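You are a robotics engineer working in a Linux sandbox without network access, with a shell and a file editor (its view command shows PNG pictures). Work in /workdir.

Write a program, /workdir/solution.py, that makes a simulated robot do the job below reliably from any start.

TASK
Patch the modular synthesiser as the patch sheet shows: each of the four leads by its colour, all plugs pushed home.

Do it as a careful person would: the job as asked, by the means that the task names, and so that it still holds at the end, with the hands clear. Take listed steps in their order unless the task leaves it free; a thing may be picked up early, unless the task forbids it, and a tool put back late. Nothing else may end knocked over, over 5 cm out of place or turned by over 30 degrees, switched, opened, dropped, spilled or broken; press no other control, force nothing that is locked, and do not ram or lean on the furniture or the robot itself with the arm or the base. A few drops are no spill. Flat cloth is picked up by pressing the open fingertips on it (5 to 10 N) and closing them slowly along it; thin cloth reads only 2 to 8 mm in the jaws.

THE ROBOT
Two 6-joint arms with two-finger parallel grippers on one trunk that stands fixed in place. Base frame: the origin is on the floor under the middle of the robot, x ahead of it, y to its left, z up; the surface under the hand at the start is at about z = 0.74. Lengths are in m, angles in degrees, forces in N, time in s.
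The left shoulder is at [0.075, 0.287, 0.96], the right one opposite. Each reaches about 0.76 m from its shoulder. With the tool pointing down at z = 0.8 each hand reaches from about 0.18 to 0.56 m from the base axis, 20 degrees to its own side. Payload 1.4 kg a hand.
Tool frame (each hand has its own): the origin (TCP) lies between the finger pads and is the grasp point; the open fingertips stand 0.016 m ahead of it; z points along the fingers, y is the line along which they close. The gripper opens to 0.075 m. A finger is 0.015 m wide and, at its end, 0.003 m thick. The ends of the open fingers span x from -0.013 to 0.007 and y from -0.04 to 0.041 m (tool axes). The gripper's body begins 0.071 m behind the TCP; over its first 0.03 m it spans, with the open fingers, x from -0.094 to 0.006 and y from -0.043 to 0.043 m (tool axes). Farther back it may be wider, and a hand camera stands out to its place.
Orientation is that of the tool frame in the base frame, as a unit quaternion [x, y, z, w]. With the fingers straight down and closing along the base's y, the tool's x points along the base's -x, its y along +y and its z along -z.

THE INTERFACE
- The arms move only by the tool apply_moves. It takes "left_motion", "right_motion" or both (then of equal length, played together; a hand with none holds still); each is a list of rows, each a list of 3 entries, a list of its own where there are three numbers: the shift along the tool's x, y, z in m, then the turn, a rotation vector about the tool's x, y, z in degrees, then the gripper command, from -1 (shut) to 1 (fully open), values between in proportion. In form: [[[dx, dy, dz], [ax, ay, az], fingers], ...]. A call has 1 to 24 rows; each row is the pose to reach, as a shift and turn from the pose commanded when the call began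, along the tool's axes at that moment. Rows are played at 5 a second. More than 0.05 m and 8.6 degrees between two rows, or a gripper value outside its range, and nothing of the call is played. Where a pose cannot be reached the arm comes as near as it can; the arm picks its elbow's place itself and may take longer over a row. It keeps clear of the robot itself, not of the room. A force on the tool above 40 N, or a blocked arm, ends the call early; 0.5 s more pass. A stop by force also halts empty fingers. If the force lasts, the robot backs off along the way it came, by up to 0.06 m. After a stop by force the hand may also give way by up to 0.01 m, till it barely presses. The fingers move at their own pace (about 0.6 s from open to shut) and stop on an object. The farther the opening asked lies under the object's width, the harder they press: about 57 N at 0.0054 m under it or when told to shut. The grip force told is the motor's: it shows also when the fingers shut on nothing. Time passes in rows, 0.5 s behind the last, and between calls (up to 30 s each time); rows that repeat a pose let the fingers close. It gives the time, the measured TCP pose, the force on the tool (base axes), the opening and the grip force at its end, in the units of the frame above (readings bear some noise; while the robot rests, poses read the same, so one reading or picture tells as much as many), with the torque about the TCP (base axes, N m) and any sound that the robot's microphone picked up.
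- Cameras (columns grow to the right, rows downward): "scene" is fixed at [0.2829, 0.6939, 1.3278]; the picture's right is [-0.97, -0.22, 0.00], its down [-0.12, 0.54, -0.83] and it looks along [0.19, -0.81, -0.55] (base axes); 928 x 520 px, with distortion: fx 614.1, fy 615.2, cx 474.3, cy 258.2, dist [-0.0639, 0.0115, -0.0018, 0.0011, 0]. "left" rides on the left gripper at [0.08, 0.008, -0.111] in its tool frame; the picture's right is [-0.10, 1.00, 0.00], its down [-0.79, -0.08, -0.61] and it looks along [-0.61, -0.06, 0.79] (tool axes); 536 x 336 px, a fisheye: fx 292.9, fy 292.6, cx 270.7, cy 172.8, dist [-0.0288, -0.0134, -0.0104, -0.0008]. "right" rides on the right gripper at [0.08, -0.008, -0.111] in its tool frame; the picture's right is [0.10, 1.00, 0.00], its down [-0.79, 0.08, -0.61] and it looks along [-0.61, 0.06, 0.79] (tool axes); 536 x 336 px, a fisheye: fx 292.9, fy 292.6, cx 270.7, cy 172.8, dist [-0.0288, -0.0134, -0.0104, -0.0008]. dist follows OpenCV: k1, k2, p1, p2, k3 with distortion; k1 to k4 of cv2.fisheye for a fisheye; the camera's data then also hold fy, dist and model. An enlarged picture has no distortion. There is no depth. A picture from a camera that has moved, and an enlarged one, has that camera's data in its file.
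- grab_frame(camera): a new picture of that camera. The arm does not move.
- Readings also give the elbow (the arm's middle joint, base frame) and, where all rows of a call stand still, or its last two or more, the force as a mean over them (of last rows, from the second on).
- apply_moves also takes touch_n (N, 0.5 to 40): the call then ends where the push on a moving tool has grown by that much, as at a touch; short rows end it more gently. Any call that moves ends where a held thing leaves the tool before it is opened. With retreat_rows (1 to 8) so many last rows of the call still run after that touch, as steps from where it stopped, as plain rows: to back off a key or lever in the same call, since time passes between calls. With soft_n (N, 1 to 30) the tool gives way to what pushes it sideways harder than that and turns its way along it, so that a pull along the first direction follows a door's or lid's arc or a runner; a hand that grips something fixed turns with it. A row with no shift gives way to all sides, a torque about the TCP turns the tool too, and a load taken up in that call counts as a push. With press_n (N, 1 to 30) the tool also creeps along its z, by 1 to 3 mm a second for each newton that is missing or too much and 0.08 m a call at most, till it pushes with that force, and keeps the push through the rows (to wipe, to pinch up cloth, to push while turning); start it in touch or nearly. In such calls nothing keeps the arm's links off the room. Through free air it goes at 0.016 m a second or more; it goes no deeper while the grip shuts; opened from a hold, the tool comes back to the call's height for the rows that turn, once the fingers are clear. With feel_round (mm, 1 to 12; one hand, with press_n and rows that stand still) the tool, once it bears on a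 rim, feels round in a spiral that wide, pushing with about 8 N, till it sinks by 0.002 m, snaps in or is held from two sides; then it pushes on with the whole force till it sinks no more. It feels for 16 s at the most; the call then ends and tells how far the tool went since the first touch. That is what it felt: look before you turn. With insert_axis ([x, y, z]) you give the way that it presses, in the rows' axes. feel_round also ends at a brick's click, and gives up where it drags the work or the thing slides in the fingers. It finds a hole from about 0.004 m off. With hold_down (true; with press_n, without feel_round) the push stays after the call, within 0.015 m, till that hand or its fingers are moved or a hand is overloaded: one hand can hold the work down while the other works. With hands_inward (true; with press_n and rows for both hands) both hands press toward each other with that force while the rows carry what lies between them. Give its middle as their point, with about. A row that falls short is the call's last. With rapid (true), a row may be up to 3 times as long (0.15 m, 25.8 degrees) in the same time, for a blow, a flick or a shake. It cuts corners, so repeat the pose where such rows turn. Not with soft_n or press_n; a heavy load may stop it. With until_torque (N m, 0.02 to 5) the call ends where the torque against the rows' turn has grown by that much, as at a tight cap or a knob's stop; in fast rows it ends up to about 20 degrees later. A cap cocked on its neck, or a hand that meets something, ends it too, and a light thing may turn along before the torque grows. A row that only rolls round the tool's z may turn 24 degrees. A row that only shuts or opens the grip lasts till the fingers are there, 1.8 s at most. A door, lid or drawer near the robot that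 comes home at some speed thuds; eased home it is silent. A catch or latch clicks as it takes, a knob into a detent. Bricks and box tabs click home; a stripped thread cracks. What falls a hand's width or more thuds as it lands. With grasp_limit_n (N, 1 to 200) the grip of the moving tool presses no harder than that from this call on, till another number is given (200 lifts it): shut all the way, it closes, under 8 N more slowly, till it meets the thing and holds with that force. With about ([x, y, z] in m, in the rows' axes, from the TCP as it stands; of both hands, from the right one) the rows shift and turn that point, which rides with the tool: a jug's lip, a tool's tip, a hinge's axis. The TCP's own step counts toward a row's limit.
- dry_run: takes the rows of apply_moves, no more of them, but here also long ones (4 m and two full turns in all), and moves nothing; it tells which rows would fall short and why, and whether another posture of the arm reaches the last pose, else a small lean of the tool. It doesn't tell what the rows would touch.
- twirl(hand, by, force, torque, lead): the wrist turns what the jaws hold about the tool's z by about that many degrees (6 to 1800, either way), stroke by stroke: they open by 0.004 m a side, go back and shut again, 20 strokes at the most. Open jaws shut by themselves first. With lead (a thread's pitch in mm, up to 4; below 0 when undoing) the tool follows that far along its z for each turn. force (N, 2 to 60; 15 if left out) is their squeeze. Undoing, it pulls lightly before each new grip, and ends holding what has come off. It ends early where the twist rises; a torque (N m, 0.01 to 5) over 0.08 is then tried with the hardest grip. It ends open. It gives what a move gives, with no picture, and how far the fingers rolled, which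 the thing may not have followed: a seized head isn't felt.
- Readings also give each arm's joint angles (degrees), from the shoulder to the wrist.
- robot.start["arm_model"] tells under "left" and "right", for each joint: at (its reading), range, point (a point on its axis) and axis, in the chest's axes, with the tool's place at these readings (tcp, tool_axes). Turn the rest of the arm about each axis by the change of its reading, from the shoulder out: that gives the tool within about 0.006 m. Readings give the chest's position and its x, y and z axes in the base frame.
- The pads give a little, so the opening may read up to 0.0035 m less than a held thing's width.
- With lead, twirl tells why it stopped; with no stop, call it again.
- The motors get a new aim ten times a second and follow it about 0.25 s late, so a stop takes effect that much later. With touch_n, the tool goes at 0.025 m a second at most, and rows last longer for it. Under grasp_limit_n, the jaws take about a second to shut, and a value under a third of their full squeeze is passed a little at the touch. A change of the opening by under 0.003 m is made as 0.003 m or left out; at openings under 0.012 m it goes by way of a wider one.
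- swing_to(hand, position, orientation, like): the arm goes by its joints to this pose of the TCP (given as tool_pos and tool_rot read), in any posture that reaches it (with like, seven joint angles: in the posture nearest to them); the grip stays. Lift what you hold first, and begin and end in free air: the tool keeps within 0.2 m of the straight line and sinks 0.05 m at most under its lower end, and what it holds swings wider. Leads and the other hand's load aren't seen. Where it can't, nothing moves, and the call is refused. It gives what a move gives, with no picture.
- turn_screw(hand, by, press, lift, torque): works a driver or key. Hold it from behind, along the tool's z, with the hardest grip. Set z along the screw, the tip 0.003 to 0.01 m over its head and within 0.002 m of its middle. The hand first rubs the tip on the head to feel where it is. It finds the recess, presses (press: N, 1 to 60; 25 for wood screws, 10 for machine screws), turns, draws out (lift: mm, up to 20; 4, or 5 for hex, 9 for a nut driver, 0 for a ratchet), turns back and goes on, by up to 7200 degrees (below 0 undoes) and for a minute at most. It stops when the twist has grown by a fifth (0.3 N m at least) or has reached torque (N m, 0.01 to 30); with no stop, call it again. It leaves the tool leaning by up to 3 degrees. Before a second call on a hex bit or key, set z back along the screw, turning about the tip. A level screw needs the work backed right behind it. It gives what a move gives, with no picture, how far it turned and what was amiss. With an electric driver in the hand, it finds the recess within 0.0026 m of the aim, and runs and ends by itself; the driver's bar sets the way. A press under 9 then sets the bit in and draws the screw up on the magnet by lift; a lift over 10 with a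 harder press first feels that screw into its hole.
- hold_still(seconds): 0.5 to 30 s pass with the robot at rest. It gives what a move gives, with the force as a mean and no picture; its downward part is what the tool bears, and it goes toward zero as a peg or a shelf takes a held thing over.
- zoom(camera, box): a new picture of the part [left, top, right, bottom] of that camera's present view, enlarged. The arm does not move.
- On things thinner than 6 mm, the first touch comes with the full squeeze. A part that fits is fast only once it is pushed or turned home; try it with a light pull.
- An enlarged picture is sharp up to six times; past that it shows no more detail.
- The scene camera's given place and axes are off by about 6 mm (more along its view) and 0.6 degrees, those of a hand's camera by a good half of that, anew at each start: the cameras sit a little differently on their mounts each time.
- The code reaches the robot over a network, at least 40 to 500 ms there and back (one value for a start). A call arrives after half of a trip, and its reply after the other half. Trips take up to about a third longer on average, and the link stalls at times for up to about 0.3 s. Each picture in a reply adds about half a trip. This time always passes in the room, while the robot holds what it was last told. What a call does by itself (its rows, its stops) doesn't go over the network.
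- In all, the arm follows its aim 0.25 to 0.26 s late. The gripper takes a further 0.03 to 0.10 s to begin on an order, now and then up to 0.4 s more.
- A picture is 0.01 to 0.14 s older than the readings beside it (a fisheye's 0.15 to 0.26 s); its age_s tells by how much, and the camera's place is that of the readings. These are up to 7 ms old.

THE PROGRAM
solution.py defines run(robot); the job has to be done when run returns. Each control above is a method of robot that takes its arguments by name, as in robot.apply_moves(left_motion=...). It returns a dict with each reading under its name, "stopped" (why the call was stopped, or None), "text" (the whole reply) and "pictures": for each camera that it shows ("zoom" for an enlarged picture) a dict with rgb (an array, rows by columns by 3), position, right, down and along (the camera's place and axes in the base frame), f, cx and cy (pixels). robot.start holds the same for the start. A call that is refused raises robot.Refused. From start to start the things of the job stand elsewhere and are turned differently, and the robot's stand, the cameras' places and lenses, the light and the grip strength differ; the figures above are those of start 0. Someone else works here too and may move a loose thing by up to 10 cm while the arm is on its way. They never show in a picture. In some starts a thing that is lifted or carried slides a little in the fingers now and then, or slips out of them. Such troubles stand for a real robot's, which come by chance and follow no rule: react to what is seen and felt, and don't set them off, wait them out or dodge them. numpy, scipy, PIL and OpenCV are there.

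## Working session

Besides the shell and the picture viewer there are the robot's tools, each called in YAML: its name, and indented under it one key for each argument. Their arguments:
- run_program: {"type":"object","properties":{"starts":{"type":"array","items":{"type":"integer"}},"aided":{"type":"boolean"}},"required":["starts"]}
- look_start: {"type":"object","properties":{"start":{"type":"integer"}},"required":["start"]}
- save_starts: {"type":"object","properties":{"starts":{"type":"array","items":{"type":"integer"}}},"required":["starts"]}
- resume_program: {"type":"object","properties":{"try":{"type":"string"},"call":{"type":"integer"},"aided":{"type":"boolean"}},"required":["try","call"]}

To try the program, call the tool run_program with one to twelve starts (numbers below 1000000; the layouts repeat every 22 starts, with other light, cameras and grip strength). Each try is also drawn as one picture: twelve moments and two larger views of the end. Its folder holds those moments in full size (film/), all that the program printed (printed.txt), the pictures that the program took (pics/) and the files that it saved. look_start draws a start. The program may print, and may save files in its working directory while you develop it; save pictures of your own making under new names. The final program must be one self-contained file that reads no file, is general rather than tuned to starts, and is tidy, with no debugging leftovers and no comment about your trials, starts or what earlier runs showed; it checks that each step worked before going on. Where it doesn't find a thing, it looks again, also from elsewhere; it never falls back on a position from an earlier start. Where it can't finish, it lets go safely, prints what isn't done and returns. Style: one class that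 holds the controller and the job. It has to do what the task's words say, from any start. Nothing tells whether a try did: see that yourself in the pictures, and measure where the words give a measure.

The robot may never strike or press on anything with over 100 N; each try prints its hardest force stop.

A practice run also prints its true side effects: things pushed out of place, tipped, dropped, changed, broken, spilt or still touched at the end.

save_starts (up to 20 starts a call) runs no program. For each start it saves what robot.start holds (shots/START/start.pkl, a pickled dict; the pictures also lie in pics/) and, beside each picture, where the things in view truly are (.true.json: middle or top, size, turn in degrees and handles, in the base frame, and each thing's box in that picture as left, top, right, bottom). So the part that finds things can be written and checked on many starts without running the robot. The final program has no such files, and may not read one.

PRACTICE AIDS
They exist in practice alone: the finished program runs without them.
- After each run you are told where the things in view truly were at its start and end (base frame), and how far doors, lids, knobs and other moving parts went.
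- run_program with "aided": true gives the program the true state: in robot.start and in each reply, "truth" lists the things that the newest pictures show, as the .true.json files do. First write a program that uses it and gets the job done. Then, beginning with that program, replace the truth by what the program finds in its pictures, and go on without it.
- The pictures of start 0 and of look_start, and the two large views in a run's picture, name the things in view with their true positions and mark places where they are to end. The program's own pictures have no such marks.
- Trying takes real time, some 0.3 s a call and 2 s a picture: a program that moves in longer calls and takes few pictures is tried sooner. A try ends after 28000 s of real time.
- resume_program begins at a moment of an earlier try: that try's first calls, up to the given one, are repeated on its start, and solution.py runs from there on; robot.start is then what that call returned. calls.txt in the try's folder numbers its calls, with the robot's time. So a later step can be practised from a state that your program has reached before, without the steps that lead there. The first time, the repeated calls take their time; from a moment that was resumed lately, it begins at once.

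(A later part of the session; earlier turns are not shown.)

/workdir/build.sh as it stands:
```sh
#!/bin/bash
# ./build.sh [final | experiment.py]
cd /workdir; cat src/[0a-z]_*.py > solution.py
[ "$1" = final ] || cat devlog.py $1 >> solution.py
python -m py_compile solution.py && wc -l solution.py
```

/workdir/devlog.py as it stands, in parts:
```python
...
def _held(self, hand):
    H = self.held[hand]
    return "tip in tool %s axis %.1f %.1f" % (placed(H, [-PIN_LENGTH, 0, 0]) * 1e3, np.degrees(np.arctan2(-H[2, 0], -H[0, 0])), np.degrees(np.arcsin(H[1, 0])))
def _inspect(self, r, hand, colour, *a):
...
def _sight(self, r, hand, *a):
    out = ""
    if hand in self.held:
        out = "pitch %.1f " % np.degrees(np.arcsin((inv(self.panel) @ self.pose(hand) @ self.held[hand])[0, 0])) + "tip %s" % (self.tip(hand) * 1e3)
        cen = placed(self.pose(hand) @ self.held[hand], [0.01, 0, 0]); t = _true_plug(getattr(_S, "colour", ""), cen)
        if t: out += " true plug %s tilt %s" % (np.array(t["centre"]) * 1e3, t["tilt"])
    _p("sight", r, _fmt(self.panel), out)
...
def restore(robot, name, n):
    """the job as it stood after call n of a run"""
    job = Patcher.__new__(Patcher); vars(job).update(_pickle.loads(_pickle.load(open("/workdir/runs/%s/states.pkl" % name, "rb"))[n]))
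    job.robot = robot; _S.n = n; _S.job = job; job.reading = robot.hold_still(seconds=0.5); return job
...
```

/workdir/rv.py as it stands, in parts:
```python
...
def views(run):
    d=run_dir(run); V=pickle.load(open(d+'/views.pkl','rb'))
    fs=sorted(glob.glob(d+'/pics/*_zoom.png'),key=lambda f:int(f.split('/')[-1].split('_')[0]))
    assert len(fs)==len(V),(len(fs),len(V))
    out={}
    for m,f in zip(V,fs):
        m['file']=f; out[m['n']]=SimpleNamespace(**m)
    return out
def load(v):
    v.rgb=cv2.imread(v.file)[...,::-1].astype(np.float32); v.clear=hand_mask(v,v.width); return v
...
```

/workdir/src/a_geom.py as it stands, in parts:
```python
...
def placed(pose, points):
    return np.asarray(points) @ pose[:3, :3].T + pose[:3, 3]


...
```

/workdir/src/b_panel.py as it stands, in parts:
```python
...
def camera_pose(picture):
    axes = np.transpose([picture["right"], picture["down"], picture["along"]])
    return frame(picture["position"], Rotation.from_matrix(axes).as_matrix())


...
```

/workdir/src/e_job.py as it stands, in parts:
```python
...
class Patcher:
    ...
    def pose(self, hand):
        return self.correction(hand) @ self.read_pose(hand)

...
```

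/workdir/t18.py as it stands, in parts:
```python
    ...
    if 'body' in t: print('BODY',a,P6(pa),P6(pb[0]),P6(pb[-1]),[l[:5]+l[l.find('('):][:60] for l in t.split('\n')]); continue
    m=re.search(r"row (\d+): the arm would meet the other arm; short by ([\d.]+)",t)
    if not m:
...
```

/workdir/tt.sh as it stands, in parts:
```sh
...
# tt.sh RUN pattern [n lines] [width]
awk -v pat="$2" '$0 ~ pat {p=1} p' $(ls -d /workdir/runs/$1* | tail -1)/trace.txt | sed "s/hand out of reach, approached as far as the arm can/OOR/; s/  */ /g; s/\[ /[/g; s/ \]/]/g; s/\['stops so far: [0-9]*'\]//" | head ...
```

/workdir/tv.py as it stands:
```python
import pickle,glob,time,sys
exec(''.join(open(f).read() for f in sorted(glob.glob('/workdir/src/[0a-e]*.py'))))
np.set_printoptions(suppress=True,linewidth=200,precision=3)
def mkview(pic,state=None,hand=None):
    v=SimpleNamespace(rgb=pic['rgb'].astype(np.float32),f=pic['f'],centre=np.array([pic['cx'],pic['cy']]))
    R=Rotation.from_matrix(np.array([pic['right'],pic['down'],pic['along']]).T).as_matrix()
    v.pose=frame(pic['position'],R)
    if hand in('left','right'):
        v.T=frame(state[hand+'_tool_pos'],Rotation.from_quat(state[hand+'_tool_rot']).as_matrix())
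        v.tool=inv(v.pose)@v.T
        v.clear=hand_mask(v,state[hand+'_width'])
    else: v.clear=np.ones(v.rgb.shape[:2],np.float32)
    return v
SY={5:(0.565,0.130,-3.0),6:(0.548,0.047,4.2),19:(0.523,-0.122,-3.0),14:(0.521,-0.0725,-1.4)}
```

run_program:
  starts: [5,9,15]
  aided: true

```text
start 5: the program ran to its end; ended at 197 s after 127 calls; force stops 0; side effects: none; picture: runs/016_start5/film.png
truly, at the start (base frame, m): red synthesiser lead middle [0.408, 0.205, 0.743]; red patch plug middle [0.314, 0.199, 0.745], turned -73.0 degrees; red patch plug middle [0.327, 0.157, 0.745], turned -73.0 degrees; yellow synthesiser lead middle [0.446, -0.12, 0.743]; yellow patch plug middle [0.355, -0.096, 0.745], turned -91.0 degrees; yellow patch plug middle [0.354, -0.14, 0.745], turned -91.0 degrees; green synthesiser lead middle [0.442, 0.314, 0.743]; green patch plug middle [0.374, 0.38, 0.745], turned -120.0 degrees; green patch plug middle [0.352, 0.342, 0.745], turned -120.0 degrees; blue synthesiser lead middle [0.441, 0.066, 0.743]; blue patch plug middle [0.348, 0.076, 0.745], turned -83.0 degrees; blue patch plug middle [0.353, 0.033, 0.745], turned -83.0 degrees; oscillator knob middle [0.593, 0.248, 0.805], turned to -0.0 degrees (shut -135.0, open 135.0); filter knob middle [0.59, 0.188, 0.805], turned to -0.0 degrees (shut -135.0, open 135.0); wave knob middle [0.587, 0.129, 0.805], turned to -0.0 degrees (shut -135.0, open 135.0); modular synthesiser middle [0.565, 0.13, 0.77], turned -93.0 degrees
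truly, at the end (base frame, m): red synthesiser lead middle [0.559, 0.232, 0.904]; red patch plug middle [0.56, 0.265, 0.812], turned -116.0 degrees; red patch plug middle [0.557, 0.204, 0.813], turned -89.0 degrees; yellow synthesiser lead middle [0.446, -0.12, 0.743]; yellow patch plug middle [0.355, -0.096, 0.745], turned -91.0 degrees; yellow patch plug middle [0.354, -0.14, 0.745], turned -91.0 degrees; green synthesiser lead middle [0.442, 0.314, 0.743]; green patch plug middle [0.374, 0.38, 0.745], turned -120.0 degrees; green patch plug middle [0.352, 0.342, 0.745], turned -120.0 degrees; blue synthesiser lead middle [0.438, 0.061, 0.743]; blue patch plug middle [0.346, 0.055, 0.745], turned -74.0 degrees; blue patch plug middle [0.353, 0.031, 0.745], turned -84.0 degrees; oscillator knob middle [0.593, 0.248, 0.805], turned to -0.0 degrees (shut -135.0, open 135.0); amplifier knob middle [0.581, 0.009, 0.805], turned to -0.0 degrees (shut -135.0, open 135.0); filter knob middle [0.59, 0.188, 0.805], turned to -0.0 degrees (shut -135.0, open 135.0); envelope knob middle [0.584, 0.069, 0.805], turned to -0.0 degrees (shut -135.0, open 135.0)
truly, parts that move: oscillator knob turns from -135 (shut) to 135 (open) degrees: -0 at the start, -0 to -0 on the way, -0 at the end; filter knob turns from -135 (shut) to 135 (open) degrees: -0 at the start, -0 to -0 on the way, -0 at the end; wave knob turns from -135 (shut) to 135 (open) degrees: -0 at the start, -0 to -0 on the way, -0 at the end; envelope knob turns from -135 (shut) to 135 (open) degrees: -0 at the start, -0 to -0 on the way, -0 at the end; amplifier knob turns from -135 (shut) to 135 (open) degrees: -0 at the start, -0 to -0 on the way, -0 at the end
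calls 127 real 319

start 9: the program ran to its end; ended at 181 s after 226 calls; force stops 0; side effects: ms red lead a is still touched; picture: runs/016_start9/film.png
truly, at the start (base frame, m): red synthesiser lead middle [0.436, -0.03, 0.743]; red patch plug middle [0.344, -0.049, 0.745], turned -65.0 degrees; red patch plug middle [0.362, -0.088, 0.745], turned -65.0 degrees; yellow synthesiser lead middle [0.418, -0.26, 0.743]; yellow patch plug middle [0.332, -0.22, 0.745], turned -101.0 degrees; yellow patch plug middle [0.323, -0.264, 0.745], turned -101.0 degrees; green synthesiser lead middle [0.377, 0.083, 0.743]; green patch plug middle [0.283, 0.096, 0.745], turned -84.0 degrees; green patch plug middle [0.288, 0.053, 0.745], turned -84.0 degrees; blue synthesiser lead middle [0.472, -0.159, 0.743]; blue patch plug middle [0.382, -0.132, 0.745], turned -93.0 degrees; blue patch plug middle [0.379, -0.176, 0.745], turned -93.0 degrees; amplifier knob middle [0.563, -0.208, 0.805], turned to -0.0 degrees (shut -135.0, open 135.0); envelope knob middle [0.564, -0.148, 0.805], turned to -0.0 degrees (shut -135.0, open 135.0); wave knob middle [0.566, -0.088, 0.805], turned to -0.0 degrees (shut -135.0, open 135.0); modular synthesiser middle [0.544, -0.087, 0.77], turned -92.0 degrees
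truly, at the end (base frame, m): red synthesiser lead middle [0.386, 0.102, 0.747]; red patch plug middle [0.275, 0.11, 0.755], turned -79.0 degrees; red patch plug middle [0.352, 0.0, 0.745], turned -35.0 degrees; yellow synthesiser lead middle [0.418, -0.26, 0.743]; yellow patch plug middle [0.332, -0.22, 0.745], turned -101.0 degrees; yellow patch plug middle [0.323, -0.264, 0.745], turned -101.0 degrees; green synthesiser lead middle [0.372, 0.098, 0.743]; green patch plug middle [0.28, 0.097, 0.745], turned -74.0 degrees; green patch plug middle [0.286, 0.053, 0.745], turned -74.0 degrees; blue synthesiser lead middle [0.472, -0.159, 0.743]; blue patch plug middle [0.382, -0.132, 0.745], turned -93.0 degrees; blue patch plug middle [0.379, -0.176, 0.745], turned -93.0 degrees; modular synthesiser middle [0.544, -0.087, 0.77], turned -92.0 degrees; filter knob middle [0.568, -0.028, 0.805], turned to -0.0 degrees (shut -135.0, open 135.0); oscillator knob middle [0.569, 0.032, 0.805], turned to -0.0 degrees (shut -135.0, open 135.0); wave knob middle [0.566, -0.088, 0.805], turned to -0.0 degrees (shut -135.0, open 135.0)
truly, parts that move: amplifier knob turns from -135 (shut) to 135 (open) degrees: -0 at the start, -0 to -0 on the way, -0 at the end; envelope knob turns from -135 (shut) to 135 (open) degrees: -0 at the start, -0 to -0 on the way, -0 at the end; wave knob turns from -135 (shut) to 135 (open) degrees: -0 at the start, -0 to -0 on the way, -0 at the end; oscillator knob turns from -135 (shut) to 135 (open) degrees: -0 at the start, -0 to -0 on the way, -0 at the end; filter knob turns from -135 (shut) to 135 (open) degrees: -0 at the start, -0 to -0 on the way, -0 at the end
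FAILED RuntimeError('the right hand got no hold of a red plug')
calls 226 real 225

start 15: the program ran to its end; ended at 167 s after 122 calls; force stops 0; side effects: none; picture: runs/016_start15/film.png
truly, at the start (base frame, m): red synthesiser lead middle [0.408, 0.079, 0.743]; red patch plug middle [0.314, 0.067, 0.745], turned -69.0 degrees; red patch plug middle [0.33, 0.026, 0.745], turned -69.0 degrees; yellow synthesiser lead middle [0.434, -0.288, 0.743]; yellow patch plug middle [0.371, -0.218, 0.745], turned -125.0 degrees; yellow patch plug middle [0.346, -0.254, 0.745], turned -125.0 degrees; green synthesiser lead middle [0.475, 0.213, 0.743]; green patch plug middle [0.406, 0.276, 0.745], turned -118.0 degrees; green patch plug middle [0.385, 0.238, 0.745], turned -118.0 degrees; blue synthesiser lead middle [0.385, -0.048, 0.743]; blue patch plug middle [0.296, -0.018, 0.745], turned -95.0 degrees; blue patch plug middle [0.292, -0.062, 0.745], turned -95.0 degrees; envelope knob middle [0.578, -0.099, 0.805], turned to -0.0 degrees (shut -135.0, open 135.0); amplifier knob middle [0.581, -0.159, 0.805], turned to -0.0 degrees (shut -135.0, open 135.0); wave knob middle [0.576, -0.04, 0.805], turned to -0.0 degrees (shut -135.0, open 135.0); modular synthesiser middle [0.554, -0.041, 0.77], turned -88.0 degrees
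truly, at the end (base frame, m): red synthesiser lead middle [0.535, 0.063, 0.902]; red patch plug middle [0.536, 0.094, 0.809], turned -91.0 degrees; red patch plug middle [0.54, 0.034, 0.815], turned -42.0 degrees; yellow synthesiser lead middle [0.434, -0.288, 0.743]; yellow patch plug middle [0.371, -0.218, 0.745], turned -125.0 degrees; yellow patch plug middle [0.346, -0.254, 0.745], turned -125.0 degrees; green synthesiser lead middle [0.475, 0.213, 0.743]; green patch plug middle [0.406, 0.276, 0.745], turned -118.0 degrees; green patch plug middle [0.385, 0.238, 0.745], turned -118.0 degrees; blue synthesiser lead middle [0.385, -0.048, 0.743]; blue patch plug middle [0.296, -0.018, 0.745], turned -95.0 degrees; blue patch plug middle [0.292, -0.062, 0.745], turned -95.0 degrees; amplifier knob middle [0.581, -0.159, 0.805], turned to -0.0 degrees (shut -135.0, open 135.0); envelope knob middle [0.578, -0.099, 0.805], turned to -0.0 degrees (shut -135.0, open 135.0); wave knob middle [0.576, -0.04, 0.805], turned to -0.0 degrees (shut -135.0, open 135.0); modular synthesiser middle [0.554, -0.041, 0.77], turned -88.0 degrees
truly, parts that move: envelope knob turns from -135 (shut) to 135 (open) degrees: -0 at the start, -0 to -0 on the way, -0 at the end; amplifier knob turns from -135 (shut) to 135 (open) degrees: -0 at the start, -0 to -0 on the way, -0 at the end; wave knob turns from -135 (shut) to 135 (open) degrees: -0 at the start, -0 to -0 on the way, -0 at the end; oscillator knob turns from -135 (shut) to 135 (open) degrees: -0 at the start, -0 to -0 on the way, -0 at the end; filter knob turns from -135 (shut) to 135 (open) degrees: -0 at the start, -0 to -0 on the way, -0 at the end
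calls 122 real 238
```

```bash
cd /workdir; cat > tc.py <<'E'
# compact trace: tc.py RUN pattern|number [lines]
import sys,re,glob
d=sorted(glob.glob(f'/workdir/runs/{sys.argv[1]}*'))[-1]; L=open(d+'/trace.txt').read().split('\n')
a=sys.argv[2]; i=next(i for i,l in enumerate(L) if (l.split()[:1] and l.split()[0].isdigit() and int(l.split()[0])>=int(a) if a.isdigit() else re.search(a,l)))
out=[]
for l in L[i:]:
    l=re.sub(r' +',' ',l).replace('[ ','[').replace(' ]',']').replace('hand out of reach, approached as far as the arm can','OOR').strip()
    l=re.sub(r"'stops so far: \d+',? ?",'',l).replace('[]','').replace('. ',' ').replace('.]',']')
    l=re.sub(r'mv t\d+ r[\d.]+ ','',l); l=re.sub(r'sight True <[^>]*>','S',l).replace('true plug ','T').replace('array','').replace(' tip in tool','')
    l=l.replace('the arm would meet the other arm','ARM').replace('hand would fall short','short')
    if ' dry ' in l: l=l[:70]
    if re.match(r'\d+ tip ',l) and out: out[-1]=re.sub(r' [lr] \[[^\]]*\]','',out[-1],1)+' '+l.split(' ',1)[1].replace(',',''); continue
    out.append(l[:220])
print('\n'.join(out[:int(sys.argv[3]) if len(sys.argv)>3 else 999]))
E
python tc.py 016_start5 bring_lead; python tc.py 016_start15 "enter right"
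```

```text
64 > bring_lead left [-12 135 0]
65 20 l [507.9 266.5 867.8] [0.5 61.3 -4.7] F[-0.2 -0.2 0.8] w8.8 g55 r [464.7 127.4 876.4] [19.8 59.9 2.3] F[-0.5 -0.6 0.1] w8.8 g55
65 > enter left red [-12 135 0]
66 S pitch -0.1 tip [-52.5 133.5 30.2] T[517 265 852] tilt 8
66 > find_hole left red [-12 135 0]
66 > aim left red [-12 135 0]
67 4 l [548 265.3 851.8] [1 61.3 -4.9] F[0.2 1 0.6] w8.8 g55
68 inspect True [22.9 0 27.3] axis 30.4 -0.0
69 S pitch -0.0 tip [-12.6 134.1 14.1] T[557 264 836] tilt 8
70 3 l [545 266.3 841.8] [0.5 61 -4.4] F[-1.1 -0.2 0.6] w8.8 g55
71 S pitch 0.3 tip [-15.7 135 4] T[554 265 826] tilt 8
71 < aim [999.8 -21.9 -0]
72 8 l [544.7 266.3 836.4] [0.3 60.4 -4.4] F[-2.4 0.3 4] w8.8 g55
73 S pitch 0.7 tip [-16.1 135.3 -0.3] T[554 265 822] tilt 9
74 5 l [549.5 265.7 836.3] [0.4 60.7 -4.5] F[-2.2 0.1 2.9] w8.8 g55
75 S pitch 0.4 tip [-11 135.1 -0.4] T[559 265 822] tilt 9
76 5 l [552.9 266.6 835.5] [0.4 60.6 -4.4] F[-1.1 -0.3 3] w8.8 g55
77 S pitch 0.6 tip [-7.6 135.8 -1.5] T[562 265 821] tilt 9
77 < find_hole True
77 > ease_in left
78 3 [0.5 61.4 -4.4] F[-2.5 -0.8 5.8] w8.8 g56 tip [-6.9 135.2 -4.2] (([563. 265. 819]) 8)
79 13 [0.3 61.9 -4.3] F[2 -1.3 1.5] w9.5 g9 tip [-4.3 135.9 -4.4] (([564. 265. 818]) 12)
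80 13 [0.3 61.9 -4.3] F[0.7 0.4 3.1] w9.5 g5 tip [-4.2 135.6 -5.7] (([564. 265. 818]) 10)
81 21 [0.5 61 -4.4] F[0.3 -0.6 0.8] w9.5 g5 tip [-7.3 135.5 -9.7] (([561. 265. 815]) 3)
82 6 [0.8 61 -4.7] F[0 -0.7 1] w8.8 g55 tip [-6.9 135.8 -9.2] (([561. 265. 815]) 3)
82 < ease_in True
82 > push_home left
83 5 [0.7 60 -4.6] F[-5.7 0.4 14] w8.8 g55 tip [-9.9 135.9 -15.8] (([561. 265. 814]) 3)
84 3 [0.8 59.8 -4.8] F[-4.3 -0.4 16.1] w8.8 g55 tip [-10.6 136.1 -17.3] (([561. 265. 813]) 3)
85 3 [0.6 59.7 -4.7] F[-3.6 0.4 17.7] w8.8 g55 tip [-11.5 136.2 -19] (([561. 265. 812]) 3)
86 3 [1.1 59.2 -5] F[-4.1 -0.8 19.8] w8.8 g55 tip [-14.4 135.5 -22] (([561. 265. 812]) 3)
87 3 l [545.9 266.3 811.4] [0.6 58.5 -4.5] F[-3.6 -0.2 22.5] w8.8 g55
88 2 l [545.2 267.9 808.8] [0.5 58.2 -4.5] F[-1.4 -0.9 21.1] w8.8 g55
89 13 [0.9 61.3 -5] F[0.4 -0.7 0.7] w8.8 g55 tip [-6.6 135.1 -12] (([561. 265. 812]) 3)
90 2 [0.9 61.4 -5] F[1 -0.5 -0.8] w8.8 g55 tip [-6.6 135.1 -11.9] (([561. 265. 812]) 2)
90 < push_home False
90 > let_go left
91 2 l [553.3 265.8 825] [0.9 61.4 -5] F[-0.1 -0.3 0.2] w17.8 g0
92 5 l [510.5 268.7 849.2] [1.3 61.4 -5.3] F[1 0.3 -0.5] w17.8 g0
92 > gap_under left red [-12 135 0]
93 2 l [510.5 268.4 849.2] [1.1 61.4 -5.2] F[0.3 0.2 -1.2] w49.7 g0
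94 S
95 < gap_under 0.0041
96 4 l [461.4 309.3 889.6] [1.4 61.4 -5.2] F[0.4 -0.5 -0.5] w49.7 g0
97 11 l [316.5 476.8 969] [2.5 -0.9 -0.2] F[0.2 -1.3 0.1] w74.9 g0
98 5 r [508.3 202.3 871.8] [20.6 60.2 1.9] F[-2.2 -3.2 0.6] w8.8 g55
98 > enter right red [-12 75 0]
99 S pitch -0.4 tip [-48.4 71.7 29.9] T[520 205 853] tilt 1
99 > find_hole right red [-12 75 0]
99 > aim right red [-12 75 0]
100 4 r [544 203 858.5] [19.5 60.3 3.1] F[-1.6 -2.8 0.1] w8.8 g55
101 inspect True [27 0.1 29.9] axis 30.6 -0.2
102 S pitch -0.2 tip [-15 75.9 17] T[554 206 839] tilt 1
103 3 r [542.8 201.1 844.1] [19.8 59.7 2.7] F[0.5 0 0.3] w8.8 g55
104 S pitch 0.3 tip [-16.8 73.8 2.2] T[553 204 825] tilt 1
105 2 r [543.3 201.1 841.4] [19.8 60.2 2.7] F[1.3 0.6 0] w8.8 g56
106 S pitch -0.1 tip [-15.7 74 -0.5] T[553 205 822] tilt 1
106 < aim [905.8 423.6 -0]
107 9 r [543.6 201.2 840.1] [20.9 59.2 1.5] F[-2 -1.4 3.4] w8.8 g55
108 S pitch 0.4 tip [-15.9 74 -0.5] T[554 205 822] tilt 2
109 5 [21.1 59.3 1.4] F[-2.1 -1 2.9] w8.8 g55 tip [-12.1 75.2 -4.3] (([558. 206. 818]) 2)
110 S pitch 0.3 tip [-12.1 75 -4.5] T[558 206 818] tilt 2
110 < find_hole True
110 > ease_in right
111 3 [20.4 59.9 1.8] F[-0.3 0.4 5] w8.8 g55 tip [-12.2 74.9 -5.8] (([557. 205. 817]) 1)
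112 13 [19.5 60.4 2.9] F[-0.3 0.7 4.3] w9.5 g9 tip [-10.5 77.4 -6.1] (([559. 206. 817]) 6)
113 13 [19 58.1 3.6] F[1.6 3.4 1.7] w9.5 g9 ['right OOR: row 4 (row 4: the arm is stretched; short by 0.007 m and 6.0 degrees)'] tip [-9.9 77 -5.3] (([560. 206. 817]) 8)
114 24 [19.7 57.6 3.1] F[0.8 1.3 5] w9.5 g9 ['right OOR: row 9 (row 9: the arm is stretched; short by 0.003 m and 4.0 degrees)'] tip [-11 76.2 -7.7] (([559. 206. 817]) 7)
115 6 [19.5 59.9 3.6] F[2.7 3 5.9] w8.8 g55 tip [-13.3 76.2 -9.5] (([559. 205. 817]) 4)
115 < ease_in True
115 > push_home right
116 8 [18.2 60.3 5.6] F[1.8 2.7 14.4] w8.8 g55 tip [-15.9 72.4 -20.8] (([558. 205. 814]) 3)
117 3 [18.1 60.5 6] F[4.4 5.2 16.3] w8.8 g55 tip [-16.7 71.9 -22.6] (([558. 204. 813]) 3)
118 3 [16 63.3 7.9] F[-5.5 -6.4 4.7] w8.8 g55 stopped in row 3 (right hand): the arm was blocked; the commanded pose is now the measured one ['stopped in row 3 (right hand): the arm was blocked; the tip [-11.2 76.1 -10.5] (([557. 204. 813]) 2)
119 2 [16.3 63 7.6] F[-2.7 -1.8 0.7] w8.8 g55  tip [-11.3 76.1 -9.5] (([557. 204. 813]) 2)
119 < push_home False
119 > let_go right
120 2 r [544.3 199.5 827.2] [17.3 62.1 6.9] F[-1.8 -1.9 -0.2] w17.8 g0 
121 5 r [501.7 178.2 836.1] [19.7 59 5.1] F[2.9 4.3 -0.3] w17.8 g0 
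122 3 r [504.1 181.2 849.6] [17.1 61.7 6.8] F[0.2 -1 0.2] w17.8 g0 
122 > gap_under right red [-12 75 0]
123 2 r [504.2 181.2 849.8] [17.3 61.8 6.6] F[0 0.1 -1] w49.7 g0 
124 S
125 < gap_under 0.0052
126 4 r [454 143.9 890.8] [17.5 62 6.4] F[0.8 0.6 0] w49.7 g0 
127 13 r [312.6 -239.5 971.9] [-1.1 -2.1 0.8] F[-2.2 -0.9 -1.6] w74.9 g0 

96 > enter right red [-12 75 0]
97 S pitch -0.0 tip [-54.2 70.8 28.8] T[497 29 851] tilt 1
97 > find_hole right red [-12 75 0]
97 > aim right red [-12 75 0]
98 4 r [529.1 26.5 847.2] [32.7 58.8 -4.4] F[-0.4 -0.2 -0.6] w8.8 g60
99 inspect True [28.2 0.1 30] axis 29.9 -0.2
100 S pitch -0.0 tip [-15.9 76.5 14.3] T[535 36 835] tilt 1
101 3 r [531 24.2 837] [32.1 58.9 -3.3] F[0.2 0.3 0.3] w8.8 g60
102 S pitch 0.2 tip [-14.3 74.8 4.4] T[537 34 826] tilt 1
102 < aim [909.5 415.7 -0]
103 8 [32.4 58.6 -3.5] F[1 0.7 2] w8.8 g60 tip [-12.2 74.7 -3.2] (([539. 34. 819]) 2)
104 S pitch 0.3 tip [-11.8 75 -2.9] T[539 34 819] tilt 2
104 < find_hole True
104 > ease_in right
105 3 [32.3 58.9 -3.4] F[-3.2 -1.5 7.8] w8.8 g60 tip [-11.8 75 -5.3] (([539. 34. 817]) 1)
106 13 [32.6 59.6 -3.6] F[-0.6 1.1 3.8] w9.7 g7 tip [-7.5 77.6 -5.9] (([541. 35. 817]) 9)
107 13 [32.1 60.2 -3.1] F[0.5 0.1 1.6] w9.7 g7 tip [-6.8 78 -6.7] (([541. 35. 817]) 7)
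108 21 [32.5 59.6 -3.6] F[0.7 0.8 4] w9.5 g6 tip [-7.8 77.8 -7.7] (([540. 35. 817]) 6)
109 6 [32.4 59.6 -3.4] F[-0.4 0 1.2] w8.8 g60 tip [-7.4 78 -7] (([540. 35. 817]) 6)
109 < ease_in True
109 > push_home right
110 8 [32.7 58.8 -3.7] F[-3.1 -1.7 12.2] w8.8 g60 tip [-9.5 75.7 -13.7] (([540. 35. 815]) 6)
111 3 [32.7 58.6 -3.9] F[-3.6 -2 16] w8.8 g60 tip [-10.3 75.4 -14.9] (([540. 35. 815]) 6)
112 3 [32.7 58.5 -4] F[-2.9 -0.9 18.5] w8.8 g60 tip [-10.7 74.7 -16] (([540. 35. 815]) 6)
113 3 [32.8 58.1 -4.1] F[-4.3 -2.5 21.8] w8.8 g60 tip [-12.9 72.5 -19.1] (([540. 35. 815]) 6)
114 11 [32.3 60.1 -3.5] F[-3.9 -3.6 2.9] w8.8 g60 tip [-6.5 78 -9.3] (([540. 35. 815]) 6)
115 2 [32.4 60.1 -3.7] F[-0.3 -0.6 1.1] w8.8 g60 tip [-6.5 77.9 -9] (([540. 35. 815]) 6)
115 < push_home False
115 > let_go right
116 2 r [537.3 27.1 822.8] [32.4 60.1 -3.7] F[-0.7 -0.6 -0.1] w18.7 g0
117 5 r [499 7 845.1] [32.7 59.8 -3.7] F[1.4 0.4 -0.6] w18.7 g0
117 > gap_under right red [-12 75 0]
118 2 r [498.4 6.6 844.5] [32.8 59.8 -3.8] F[0.8 0.9 0.3] w49.7 g0
119 S
120 < gap_under 0.0075
121 4 r [451.7 -31.7 884.6] [32.6 60.1 -3.8] F[1.5 1.4 -0.4] w49.7 g0
122 12 r [309.4 -236.6 968.3] [2.7 -3.9 0.4] F[-0.3 0.1 -1.3] w74.8 g0
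/workdir/tc.py:12: DeprecationWarning: 'count' is passed as positional argument
  if re.match(r'\d+ tip ',l) and out: out[-1]=re.sub(r' [lr] \[[^\]]*\]','',out[-1],1)+' '+l.split(' ',1)[1].replace(',',''); continue
/workdir/tc.py:12: DeprecationWarning: 'count' is passed as positional argument
  if re.match(r'\d+ tip ',l) and out: out[-1]=re.sub(r' [lr] \[[^\]]*\]','',out[-1],1)+' '+l.split(' ',1)[1].replace(',',''); continue
```

```bash
cd /workdir; sed -i "s/out\[-1\],1)/out[-1],count=1)/" tc.py; python - <<'E'
import pickle,numpy as np
np.set_printoptions(precision=2,suppress=True)
for s in range(22):
    p=pickle.load(open(f'shots/{s}/start.pkl','rb'))['pictures']['scene']; print(s,np.array(p['position']),np.array(p['along']),round(p['f']),end=' | ' if s%2==0 else '\n')
E
cat > x2.py <<'E'
def shot(j, cam, point, half):
    p = j.robot.start0[cam] if cam == "scene" else None
    if cam == "scene": pose, f, c = camera_pose(p), p["f"], np.array([p["cx"], p["cy"]]); q = placed(inv(pose), point); px = q[:2] / q[2] * f + c
    else:
        q = placed(inv(j.pose(cam) @ inv(j.mount[cam])), point); r = norm(q[:2]); px = q[:2] / r * np.arctan2(r, q[2]) * 290 + [270, 172]
    print(cam, px)
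    j.robot.zoom(camera=cam, box=[float(v) for v in np.r_[px - half, px + half]])
def experiment(robot):
    j = restore(robot, "016_start5", 69); robot.start0 = _pickle.load(open("/workdir/shots/5/start.pkl", "rb"))["pictures"]
    point = (j.pose("left") @ j.held["left"])[:3, 3]
    shot(j, "scene", point, 50); shot(j, "right", point, 50)
    shot(j, "scene", (j.pose("right") @ j.held["right"])[:3, 3], 50); shot(j, "left", (j.pose("right") @ j.held["right"])[:3, 3], 30)
E
./build.sh x2.py
```

```text
0 [0.28 0.69 1.33] [ 0.19 -0.81 -0.55] 614 | 1 [0.17 0.71 1.07] [ 0.27 -0.93 -0.25] 618
2 [0.18 0.72 1.07] [ 0.26 -0.93 -0.26] 589 | 3 [0.17 0.75 1.06] [ 0.24 -0.94 -0.26] 586
4 [0.19 0.76 1.09] [ 0.29 -0.92 -0.27] 619 | 5 [0.05 0.82 1.1 ] [ 0.49 -0.83 -0.27] 632
6 [ 0.08 -0.64  1.06] [ 0.42  0.88 -0.23] 630 | 7 [ 0.19 -0.56  1.36] [ 0.25  0.77 -0.58] 646
8 [ 0.24 -0.57  1.48] [ 0.27  0.66 -0.7 ] 671 | 9 [ 0.27 -0.2   1.71] [ 0.13  0.17 -0.98] 636
10 [ 0.24 -0.65  1.18] [ 0.2   0.91 -0.37] 641 | 11 [-0.07 -0.69  1.19] [ 0.55  0.73 -0.41] 671
12 [0.32 0.75 1.37] [ 0.14 -0.78 -0.61] 618 | 13 [0.17 0.7  1.05] [ 0.34 -0.91 -0.22] 616
14 [ 0.34 -0.77  1.32] [ 0.08  0.83 -0.55] 618 | 15 [0.18 0.73 1.22] [ 0.34 -0.84 -0.42] 588
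16 [0.14 0.72 1.09] [ 0.38 -0.88 -0.29] 583 | 17 [-0.01 -0.8   1.1 ] [ 0.48  0.83 -0.28] 671
18 [ 0.   -0.65  1.08] [ 0.47  0.84 -0.26] 613 | 19 [0.27 0.59 1.33] [ 0.12 -0.81 -0.57] 592
20 [0.05 0.81 1.16] [ 0.49 -0.78 -0.38] 671 | 21 [0.12 0.67 1.23] [ 0.37 -0.81 -0.44] 613
1262 solution.py
```

resume_program:
  try: "016_start5"
  call: 69
  aided: true

```text
start 5: the program ran to its end; ended at 100 s after 5 calls; force stops 0; side effects: ms red lead a is still touched; ms red lead b is still touched; picture: runs/017_start5/film.png
truly, at the start (base frame, m): red synthesiser lead middle [0.408, 0.205, 0.743]; red patch plug middle [0.314, 0.199, 0.745], turned -73.0 degrees; red patch plug middle [0.327, 0.157, 0.745], turned -73.0 degrees; yellow synthesiser lead middle [0.446, -0.12, 0.743]; yellow patch plug middle [0.355, -0.096, 0.745], turned -91.0 degrees; yellow patch plug middle [0.354, -0.14, 0.745], turned -91.0 degrees; green synthesiser lead middle [0.442, 0.314, 0.743]; green patch plug middle [0.374, 0.38, 0.745], turned -120.0 degrees; green patch plug middle [0.352, 0.342, 0.745], turned -120.0 degrees; blue synthesiser lead middle [0.441, 0.066, 0.743]; blue patch plug middle [0.348, 0.076, 0.745], turned -83.0 degrees; blue patch plug middle [0.353, 0.033, 0.745], turned -83.0 degrees; oscillator knob middle [0.593, 0.248, 0.805], turned to -0.0 degrees (shut -135.0, open 135.0); filter knob middle [0.59, 0.188, 0.805], turned to -0.0 degrees (shut -135.0, open 135.0); wave knob middle [0.587, 0.129, 0.805], turned to -0.0 degrees (shut -135.0, open 135.0); modular synthesiser middle [0.565, 0.13, 0.77], turned -93.0 degrees
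truly, at the end (base frame, m): red synthesiser lead middle [0.528, 0.197, 0.929]; red patch plug middle [0.557, 0.264, 0.836], turned -117.0 degrees; red patch plug middle [0.476, 0.129, 0.859], turned -87.0 degrees; yellow synthesiser lead middle [0.446, -0.12, 0.743]; yellow patch plug middle [0.355, -0.096, 0.745], turned -91.0 degrees; yellow patch plug middle [0.354, -0.14, 0.745], turned -91.0 degrees; green synthesiser lead middle [0.442, 0.314, 0.743]; green patch plug middle [0.374, 0.38, 0.745], turned -120.0 degrees; green patch plug middle [0.352, 0.342, 0.745], turned -120.0 degrees; blue synthesiser lead middle [0.438, 0.061, 0.743]; blue patch plug middle [0.346, 0.055, 0.745], turned -74.0 degrees; blue patch plug middle [0.353, 0.031, 0.745], turned -84.0 degrees; oscillator knob middle [0.593, 0.248, 0.805], turned to 0.0 degrees (shut -135.0, open 135.0); filter knob middle [0.59, 0.188, 0.805], turned to 0.0 degrees (shut -135.0, open 135.0); wave knob middle [0.587, 0.129, 0.805], turned to 0.0 degrees (shut -135.0, open 135.0); modular synthesiser middle [0.565, 0.13, 0.77], turned -93.0 degrees
truly, parts that move: oscillator knob turns from -135 (shut) to 135 (open) degrees: -0 at the start, -0 to -0 on the way, 0 at the end; filter knob turns from -135 (shut) to 135 (open) degrees: -0 at the start, -0 to -0 on the way, 0 at the end; wave knob turns from -135 (shut) to 135 (open) degrees: -0 at the start, -0 to -0 on the way, 0 at the end; envelope knob turns from -135 (shut) to 135 (open) degrees: -0 at the start, -0 to -0 on the way, -0 at the end; amplifier knob turns from -135 (shut) to 135 (open) degrees: -0 at the start, -0 to -0 on the way, -0 at the end
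scene [349.8 305.5]
right [358.5 113. ]
scene [465.  270.6]
left [-22.6 209.8]
FAILED Refused('-52.57542758202163 is not a number from 0 to 536')
calls 74 real 124
```

```bash
cd /workdir; cat > ms.py <<'E'
import sys,glob,cv2,numpy as np
fs=sorted(glob.glob(sorted(glob.glob(f'/workdir/runs/{sys.argv[1]}*'))[-1]+'/pics/*zoom.png'))[-int(sys.argv[2]):]
H=int(sys.argv[3]) if len(sys.argv)>3 else 500
ims=[cv2.imread(f) for f in fs]; ims=[cv2.resize(i,(i.shape[1]*H//i.shape[0],H),interpolation=cv2.INTER_AREA) for i in ims]
cv2.imwrite('/workdir/view/m.png',np.hstack(ims))
E
python ms.py 017_start5 3
```

```text
(no output)
```

View /workdir/view/m.png

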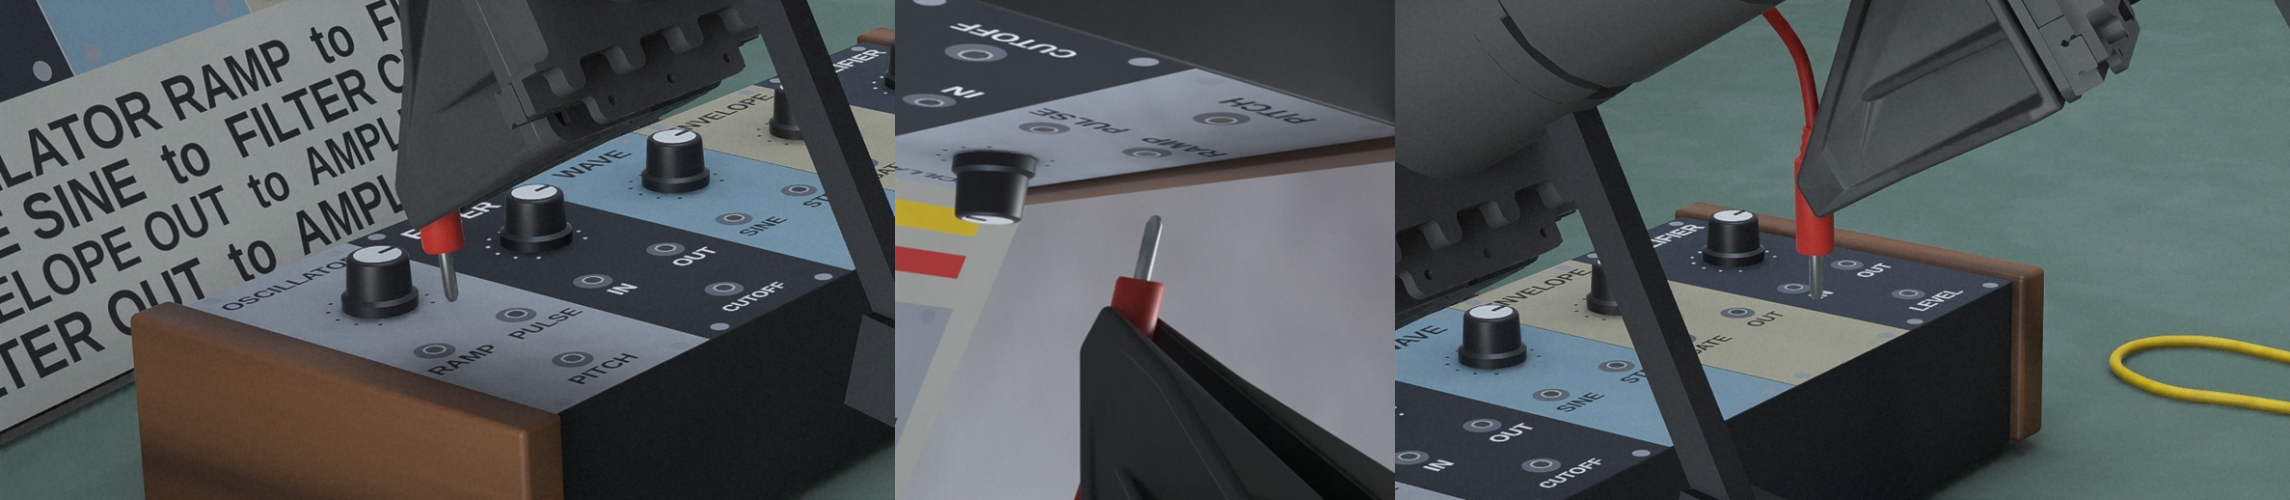

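```bash
cd /workdir; cat > t23.py <<'E'
exec(open('rv.py').read().split("if __name__")[0])
V=views(sys.argv[1])
for n,v in V.items():
    if int(sys.argv[2])<=n<=int(sys.argv[3]): print(n,v.hand,[(np.array(t['centre'])*1e3,t['tilt'],t['yaw']+90,t['foot_top_z']) for t in v.truth if t['name']==(sys.argv[4] if len(sys.argv)>4 else 'red')+' patch plug'])
E
python t23.py 016_start5 30 66; python tc.py 016_start5 42 34; python tc.py 016_start9 36 45 | cut -c1-150
```

```text
33 right [(array([314., 199., 745.]), 90, 17.0, [0.74, 0.751]), (array([328., 157., 746.]), 90, 17.0, [0.741, 0.751])]
41 right [(array([350., 100., 747.]), 81, -55.0, [0.738, 0.756]), (array([295., -39., 745.]), 90, -16.0, [0.738, 0.752])]
44 left [(array([359.,  86., 747.]), 81, -76.0, [0.737, 0.757]), (array([ 276., -104.,  756.]), 89, -11.0, [0.75, 0.763])]
47 left [(array([359.,  86., 747.]), 81, -76.0, [0.737, 0.757]), (array([ 276., -105.,  756.]), 89, -11.0, [0.749, 0.763])]
50 left [(array([359.,  86., 747.]), 81, -76.0, [0.737, 0.757]), (array([ 276., -105.,  756.]), 89, -11.0, [0.749, 0.763])]
54 left [(array([358.,  85., 747.]), 82, -76.0, [0.737, 0.757]), (array([ 276., -105.,  756.]), 89, -11.0, [0.749, 0.763])]
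64 left [(array([291.,  79., 749.]), 97, 18.0, [0.739, 0.759]), (array([ 276., -105.,  756.]), 89, -11.0, [0.749, 0.763])]
66 left [(array([517., 265., 852.]), 8, -27.0, [0.828, 0.877]), (array([477., 129., 859.]), 1, 3.0, [0.835, 0.883])]
42 7 r [288.4 -106.1 770.6] [-10.7 -29.9 1.4] F[-0.1 -0.3 -0.1] w8.8 g55
42 > take_plug left red
42 > survey red 1
43 11 l [336 113.9 1000] [2.3 -0.9 -1.6] F[-0.5 0.4 0.5] w74.9 g0
44 < survey [[<[347.8 95.8 746] h-72>],arr]
44 > pick left red <[347.8 95.8 746] h-72> carrying_grasp
46 15 l [357.2 78.3 798] [-69.1 1.9 0.2] F[1 0.4 0.5] w59.8 g0
47 plug_near <[347.5 95.7 748.2] h-74> err [-8.7 0.1 2] 2 tilt 4.5 true 9
49 5 l [356.1 76.2 771.6] [-71.4 2.1 0.2] F[1.6 -1.6 -0.5] w30.1 g0
50 plug_near <[347.4 95.5 748.3] h-74> err [-8.8 -0.1 2.2] 2 tilt 5.5 true 9
52 4 l [355.7 76.1 756.2] [-71.9 1.8 0] F[0.4 -1 1.8] w30.1 g0
52 > shut_on left red <[347.4 95.5 748.3] h-74>
53 2 l [354.7 76.5 756.5] [-71.8 1.8 -0.4] F[-1 1.6 0.6] w8.8 g55
54 inspect True [27.2 0 12.2] axis 5.5 -0.0
54 < shut_on True
54 < pick True
54 > free_spot left arr
54 < free_spot <[270 80 745.1] h15>
54 > set_down left <[270 80 745.1] h15>
55 dry left short: row 1, 5, 6 (row 1: ARM; short by 0.024 m and 0.0 d
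right short: row 1
56 dry left short: row 2, 5, 6 (row 2: ARM; short by 0.061 m and 84.0 
right short: row
58 19 l [292.7 75.4 757.5] [17.1 -4.8 -1.9] F[-2.2 1.1 5] w9.1 g54
58 < set_down <[272.2 78.8 746.4] h15>
58 > regrip left red <[272.2 78.8 746.4] h15>
60 2 l [293.1 74.5 758] [16.9 -5.2 -2.2] F[0.2 0 2.3] w13.3 g0
61 5 l [297.9 77 759] [16.9 -29 -1.1] F[-1 0 -0.6] w13.3 g1
62 2 l [297.7 76.9 758] [16.6 -29.8 -0.9] F[0 -0.8 2.5] w12.9 g0
62 > shut_on left red <[272.2 78.8 746.4] h15>
63 2 l [297.9 77.4 758.1] [16.9 -29.9 -0.8] F[0.3 0.1 2.3] w8.8 g55
64 inspect True [22.9 0 27.4] axis 30.4 -0.0
64 < shut_on True
64 < regrip True
37 2 l [288.9 141.1 755.7] [13.6 2.9 0.1] F[-0.5 0.9 2.6] w13.4 g0
38 6 l [293.4 144.6 757.2] [13.3 -28.5 -0.2] F[-0.9 0.5 0.1] w13.4 g0
39 2 l [293.5 144.6 756.9] [13.3 -29.3 0.2] F[-0.6 -0.2 3.2] w13.4 g0
39 > shut_on left red <[271.5 139 744.7] h15>
40 2 l [293.2 144.8 756.8] [13.4 -30 0.3] F[-0.5 -0.5 2.6] w9.1 g51
41 inspect True [24 -0.1 28.4] axis 31.0 0.1
41 < shut_on True
41 < regrip True
41 > carry_low left <[280 110 770] h-170>
42 6 l [282.9 112.6 768] [8.4 -29.8 0.2] F[-0.1 -0.1 0] w9.0 g51
42 > take_plug right red
42 > survey red 1
43 7 r [332.6 -118 999] [-4.1 -2.3 0.9] F[0.1 -0.3 0.1] w75.0 g0
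44 < survey [[<[358.9 -21.9 746.1] h66>],arr]
44 > pick right red <[358.9 -21.9 746.1] h66> carrying_grasp
45 dry right short: row 1, 2, 3 (row 1: ARM; short by 0.032 m and 10.0
46 dry right short: row 1, 2, 3 (row 1: ARM; short by 0.054 m and 17.0
47 dry right short: row 2, 3 (row 2: ARM; short by 0.024 m and 0.0 deg
49 15 r [361.5 -14.9 799.5] [60.7 24.8 2.6] F[-1.6 -1.2 0.9] w60.0 g0
50 plug_near <[359.4 -20.7 747.3] h66> err [-4.5 -0.5 2.2] 1 tilt -0.4 true 0
51 dry right short: row 1, 2, 3 (row 1: ARM; short by 0.016 m and 13.0
52 dry right short: row 1, 2, 3 (row 1: ARM; short by 0.022 m and 26.0
53 dry right short: row 2, 3 (row 2: ARM; short by 0.024 m and 0.0 deg
55 5 r [362 -14.1 771.8] [61.2 24.2 2.8] F[0.4 0.9 1.3] w30.0 g0
56 plug_near <[359.8 -19.6 748.2] h66> err [-4.1 0.5 3.3] 1 tilt 0.4 true 0
57 dry right short: row 1, 2, 3 (row 1: ARM; short by 0.036 m and 15.0
58 dry right short: row 1, 2, 3 (row 1: ARM; short by 0.045 m and 27.0
59 dry right short: row 2, 3 (row 2: ARM; short by 0.024 m and 0.0 deg
61 3 r [361.1 -12.8 758.3] [61.3 24.1 2.8] F[-1 -1.9 5] w30.0 g0
61 > shut_on right red <[359.8 -19.6 748.2] h66>
62 2 r [361.3 -11.3 758.3] [61.3 24.5 2.9] F[0.3 -0.2 0.9] w9.1 g51
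63 inspect False [24.4 0 2.2] axis -23.9 -0.0
63 > leave_plug right
64 2 r [364.1 -12 758.3] [61.5 24.4 2] F[-0.5 -2 2.3] w30.1 g0
65 3 r [363.5 -13.1 803.9] [61.3 24 2.2] F[-0.1 0.6 -0.2] w30.1 g0
65 < shut_on False
65 < pick False
65 > survey red 1
66 12 r [332.2 -117.6 998.7] [-4 -2.3 0.4] F[2.7 1.4 1] w30.1 g0
67 < survey [[<[359 -21.1 746.1] h65>],arr]
67 > pick right red <[359 -21.1 746.1] h65> carrying_grasp
68 dry right short: row 1, 2, 3 (row 1: ARM; short by 0.032 m and 10.0
69 dry right short: row 1, 2, 3 (row 1: ARM; short by 0.053 m and 16.0
70 dry right short: row 2, 3 (row 2: ARM; short by 0.025 m and 0.0 deg
72 15 r [362.1 -13.8 798.5] [59.9 24.6 2.8] F[0.2 -0.6 0.5] w60.1 g0
```

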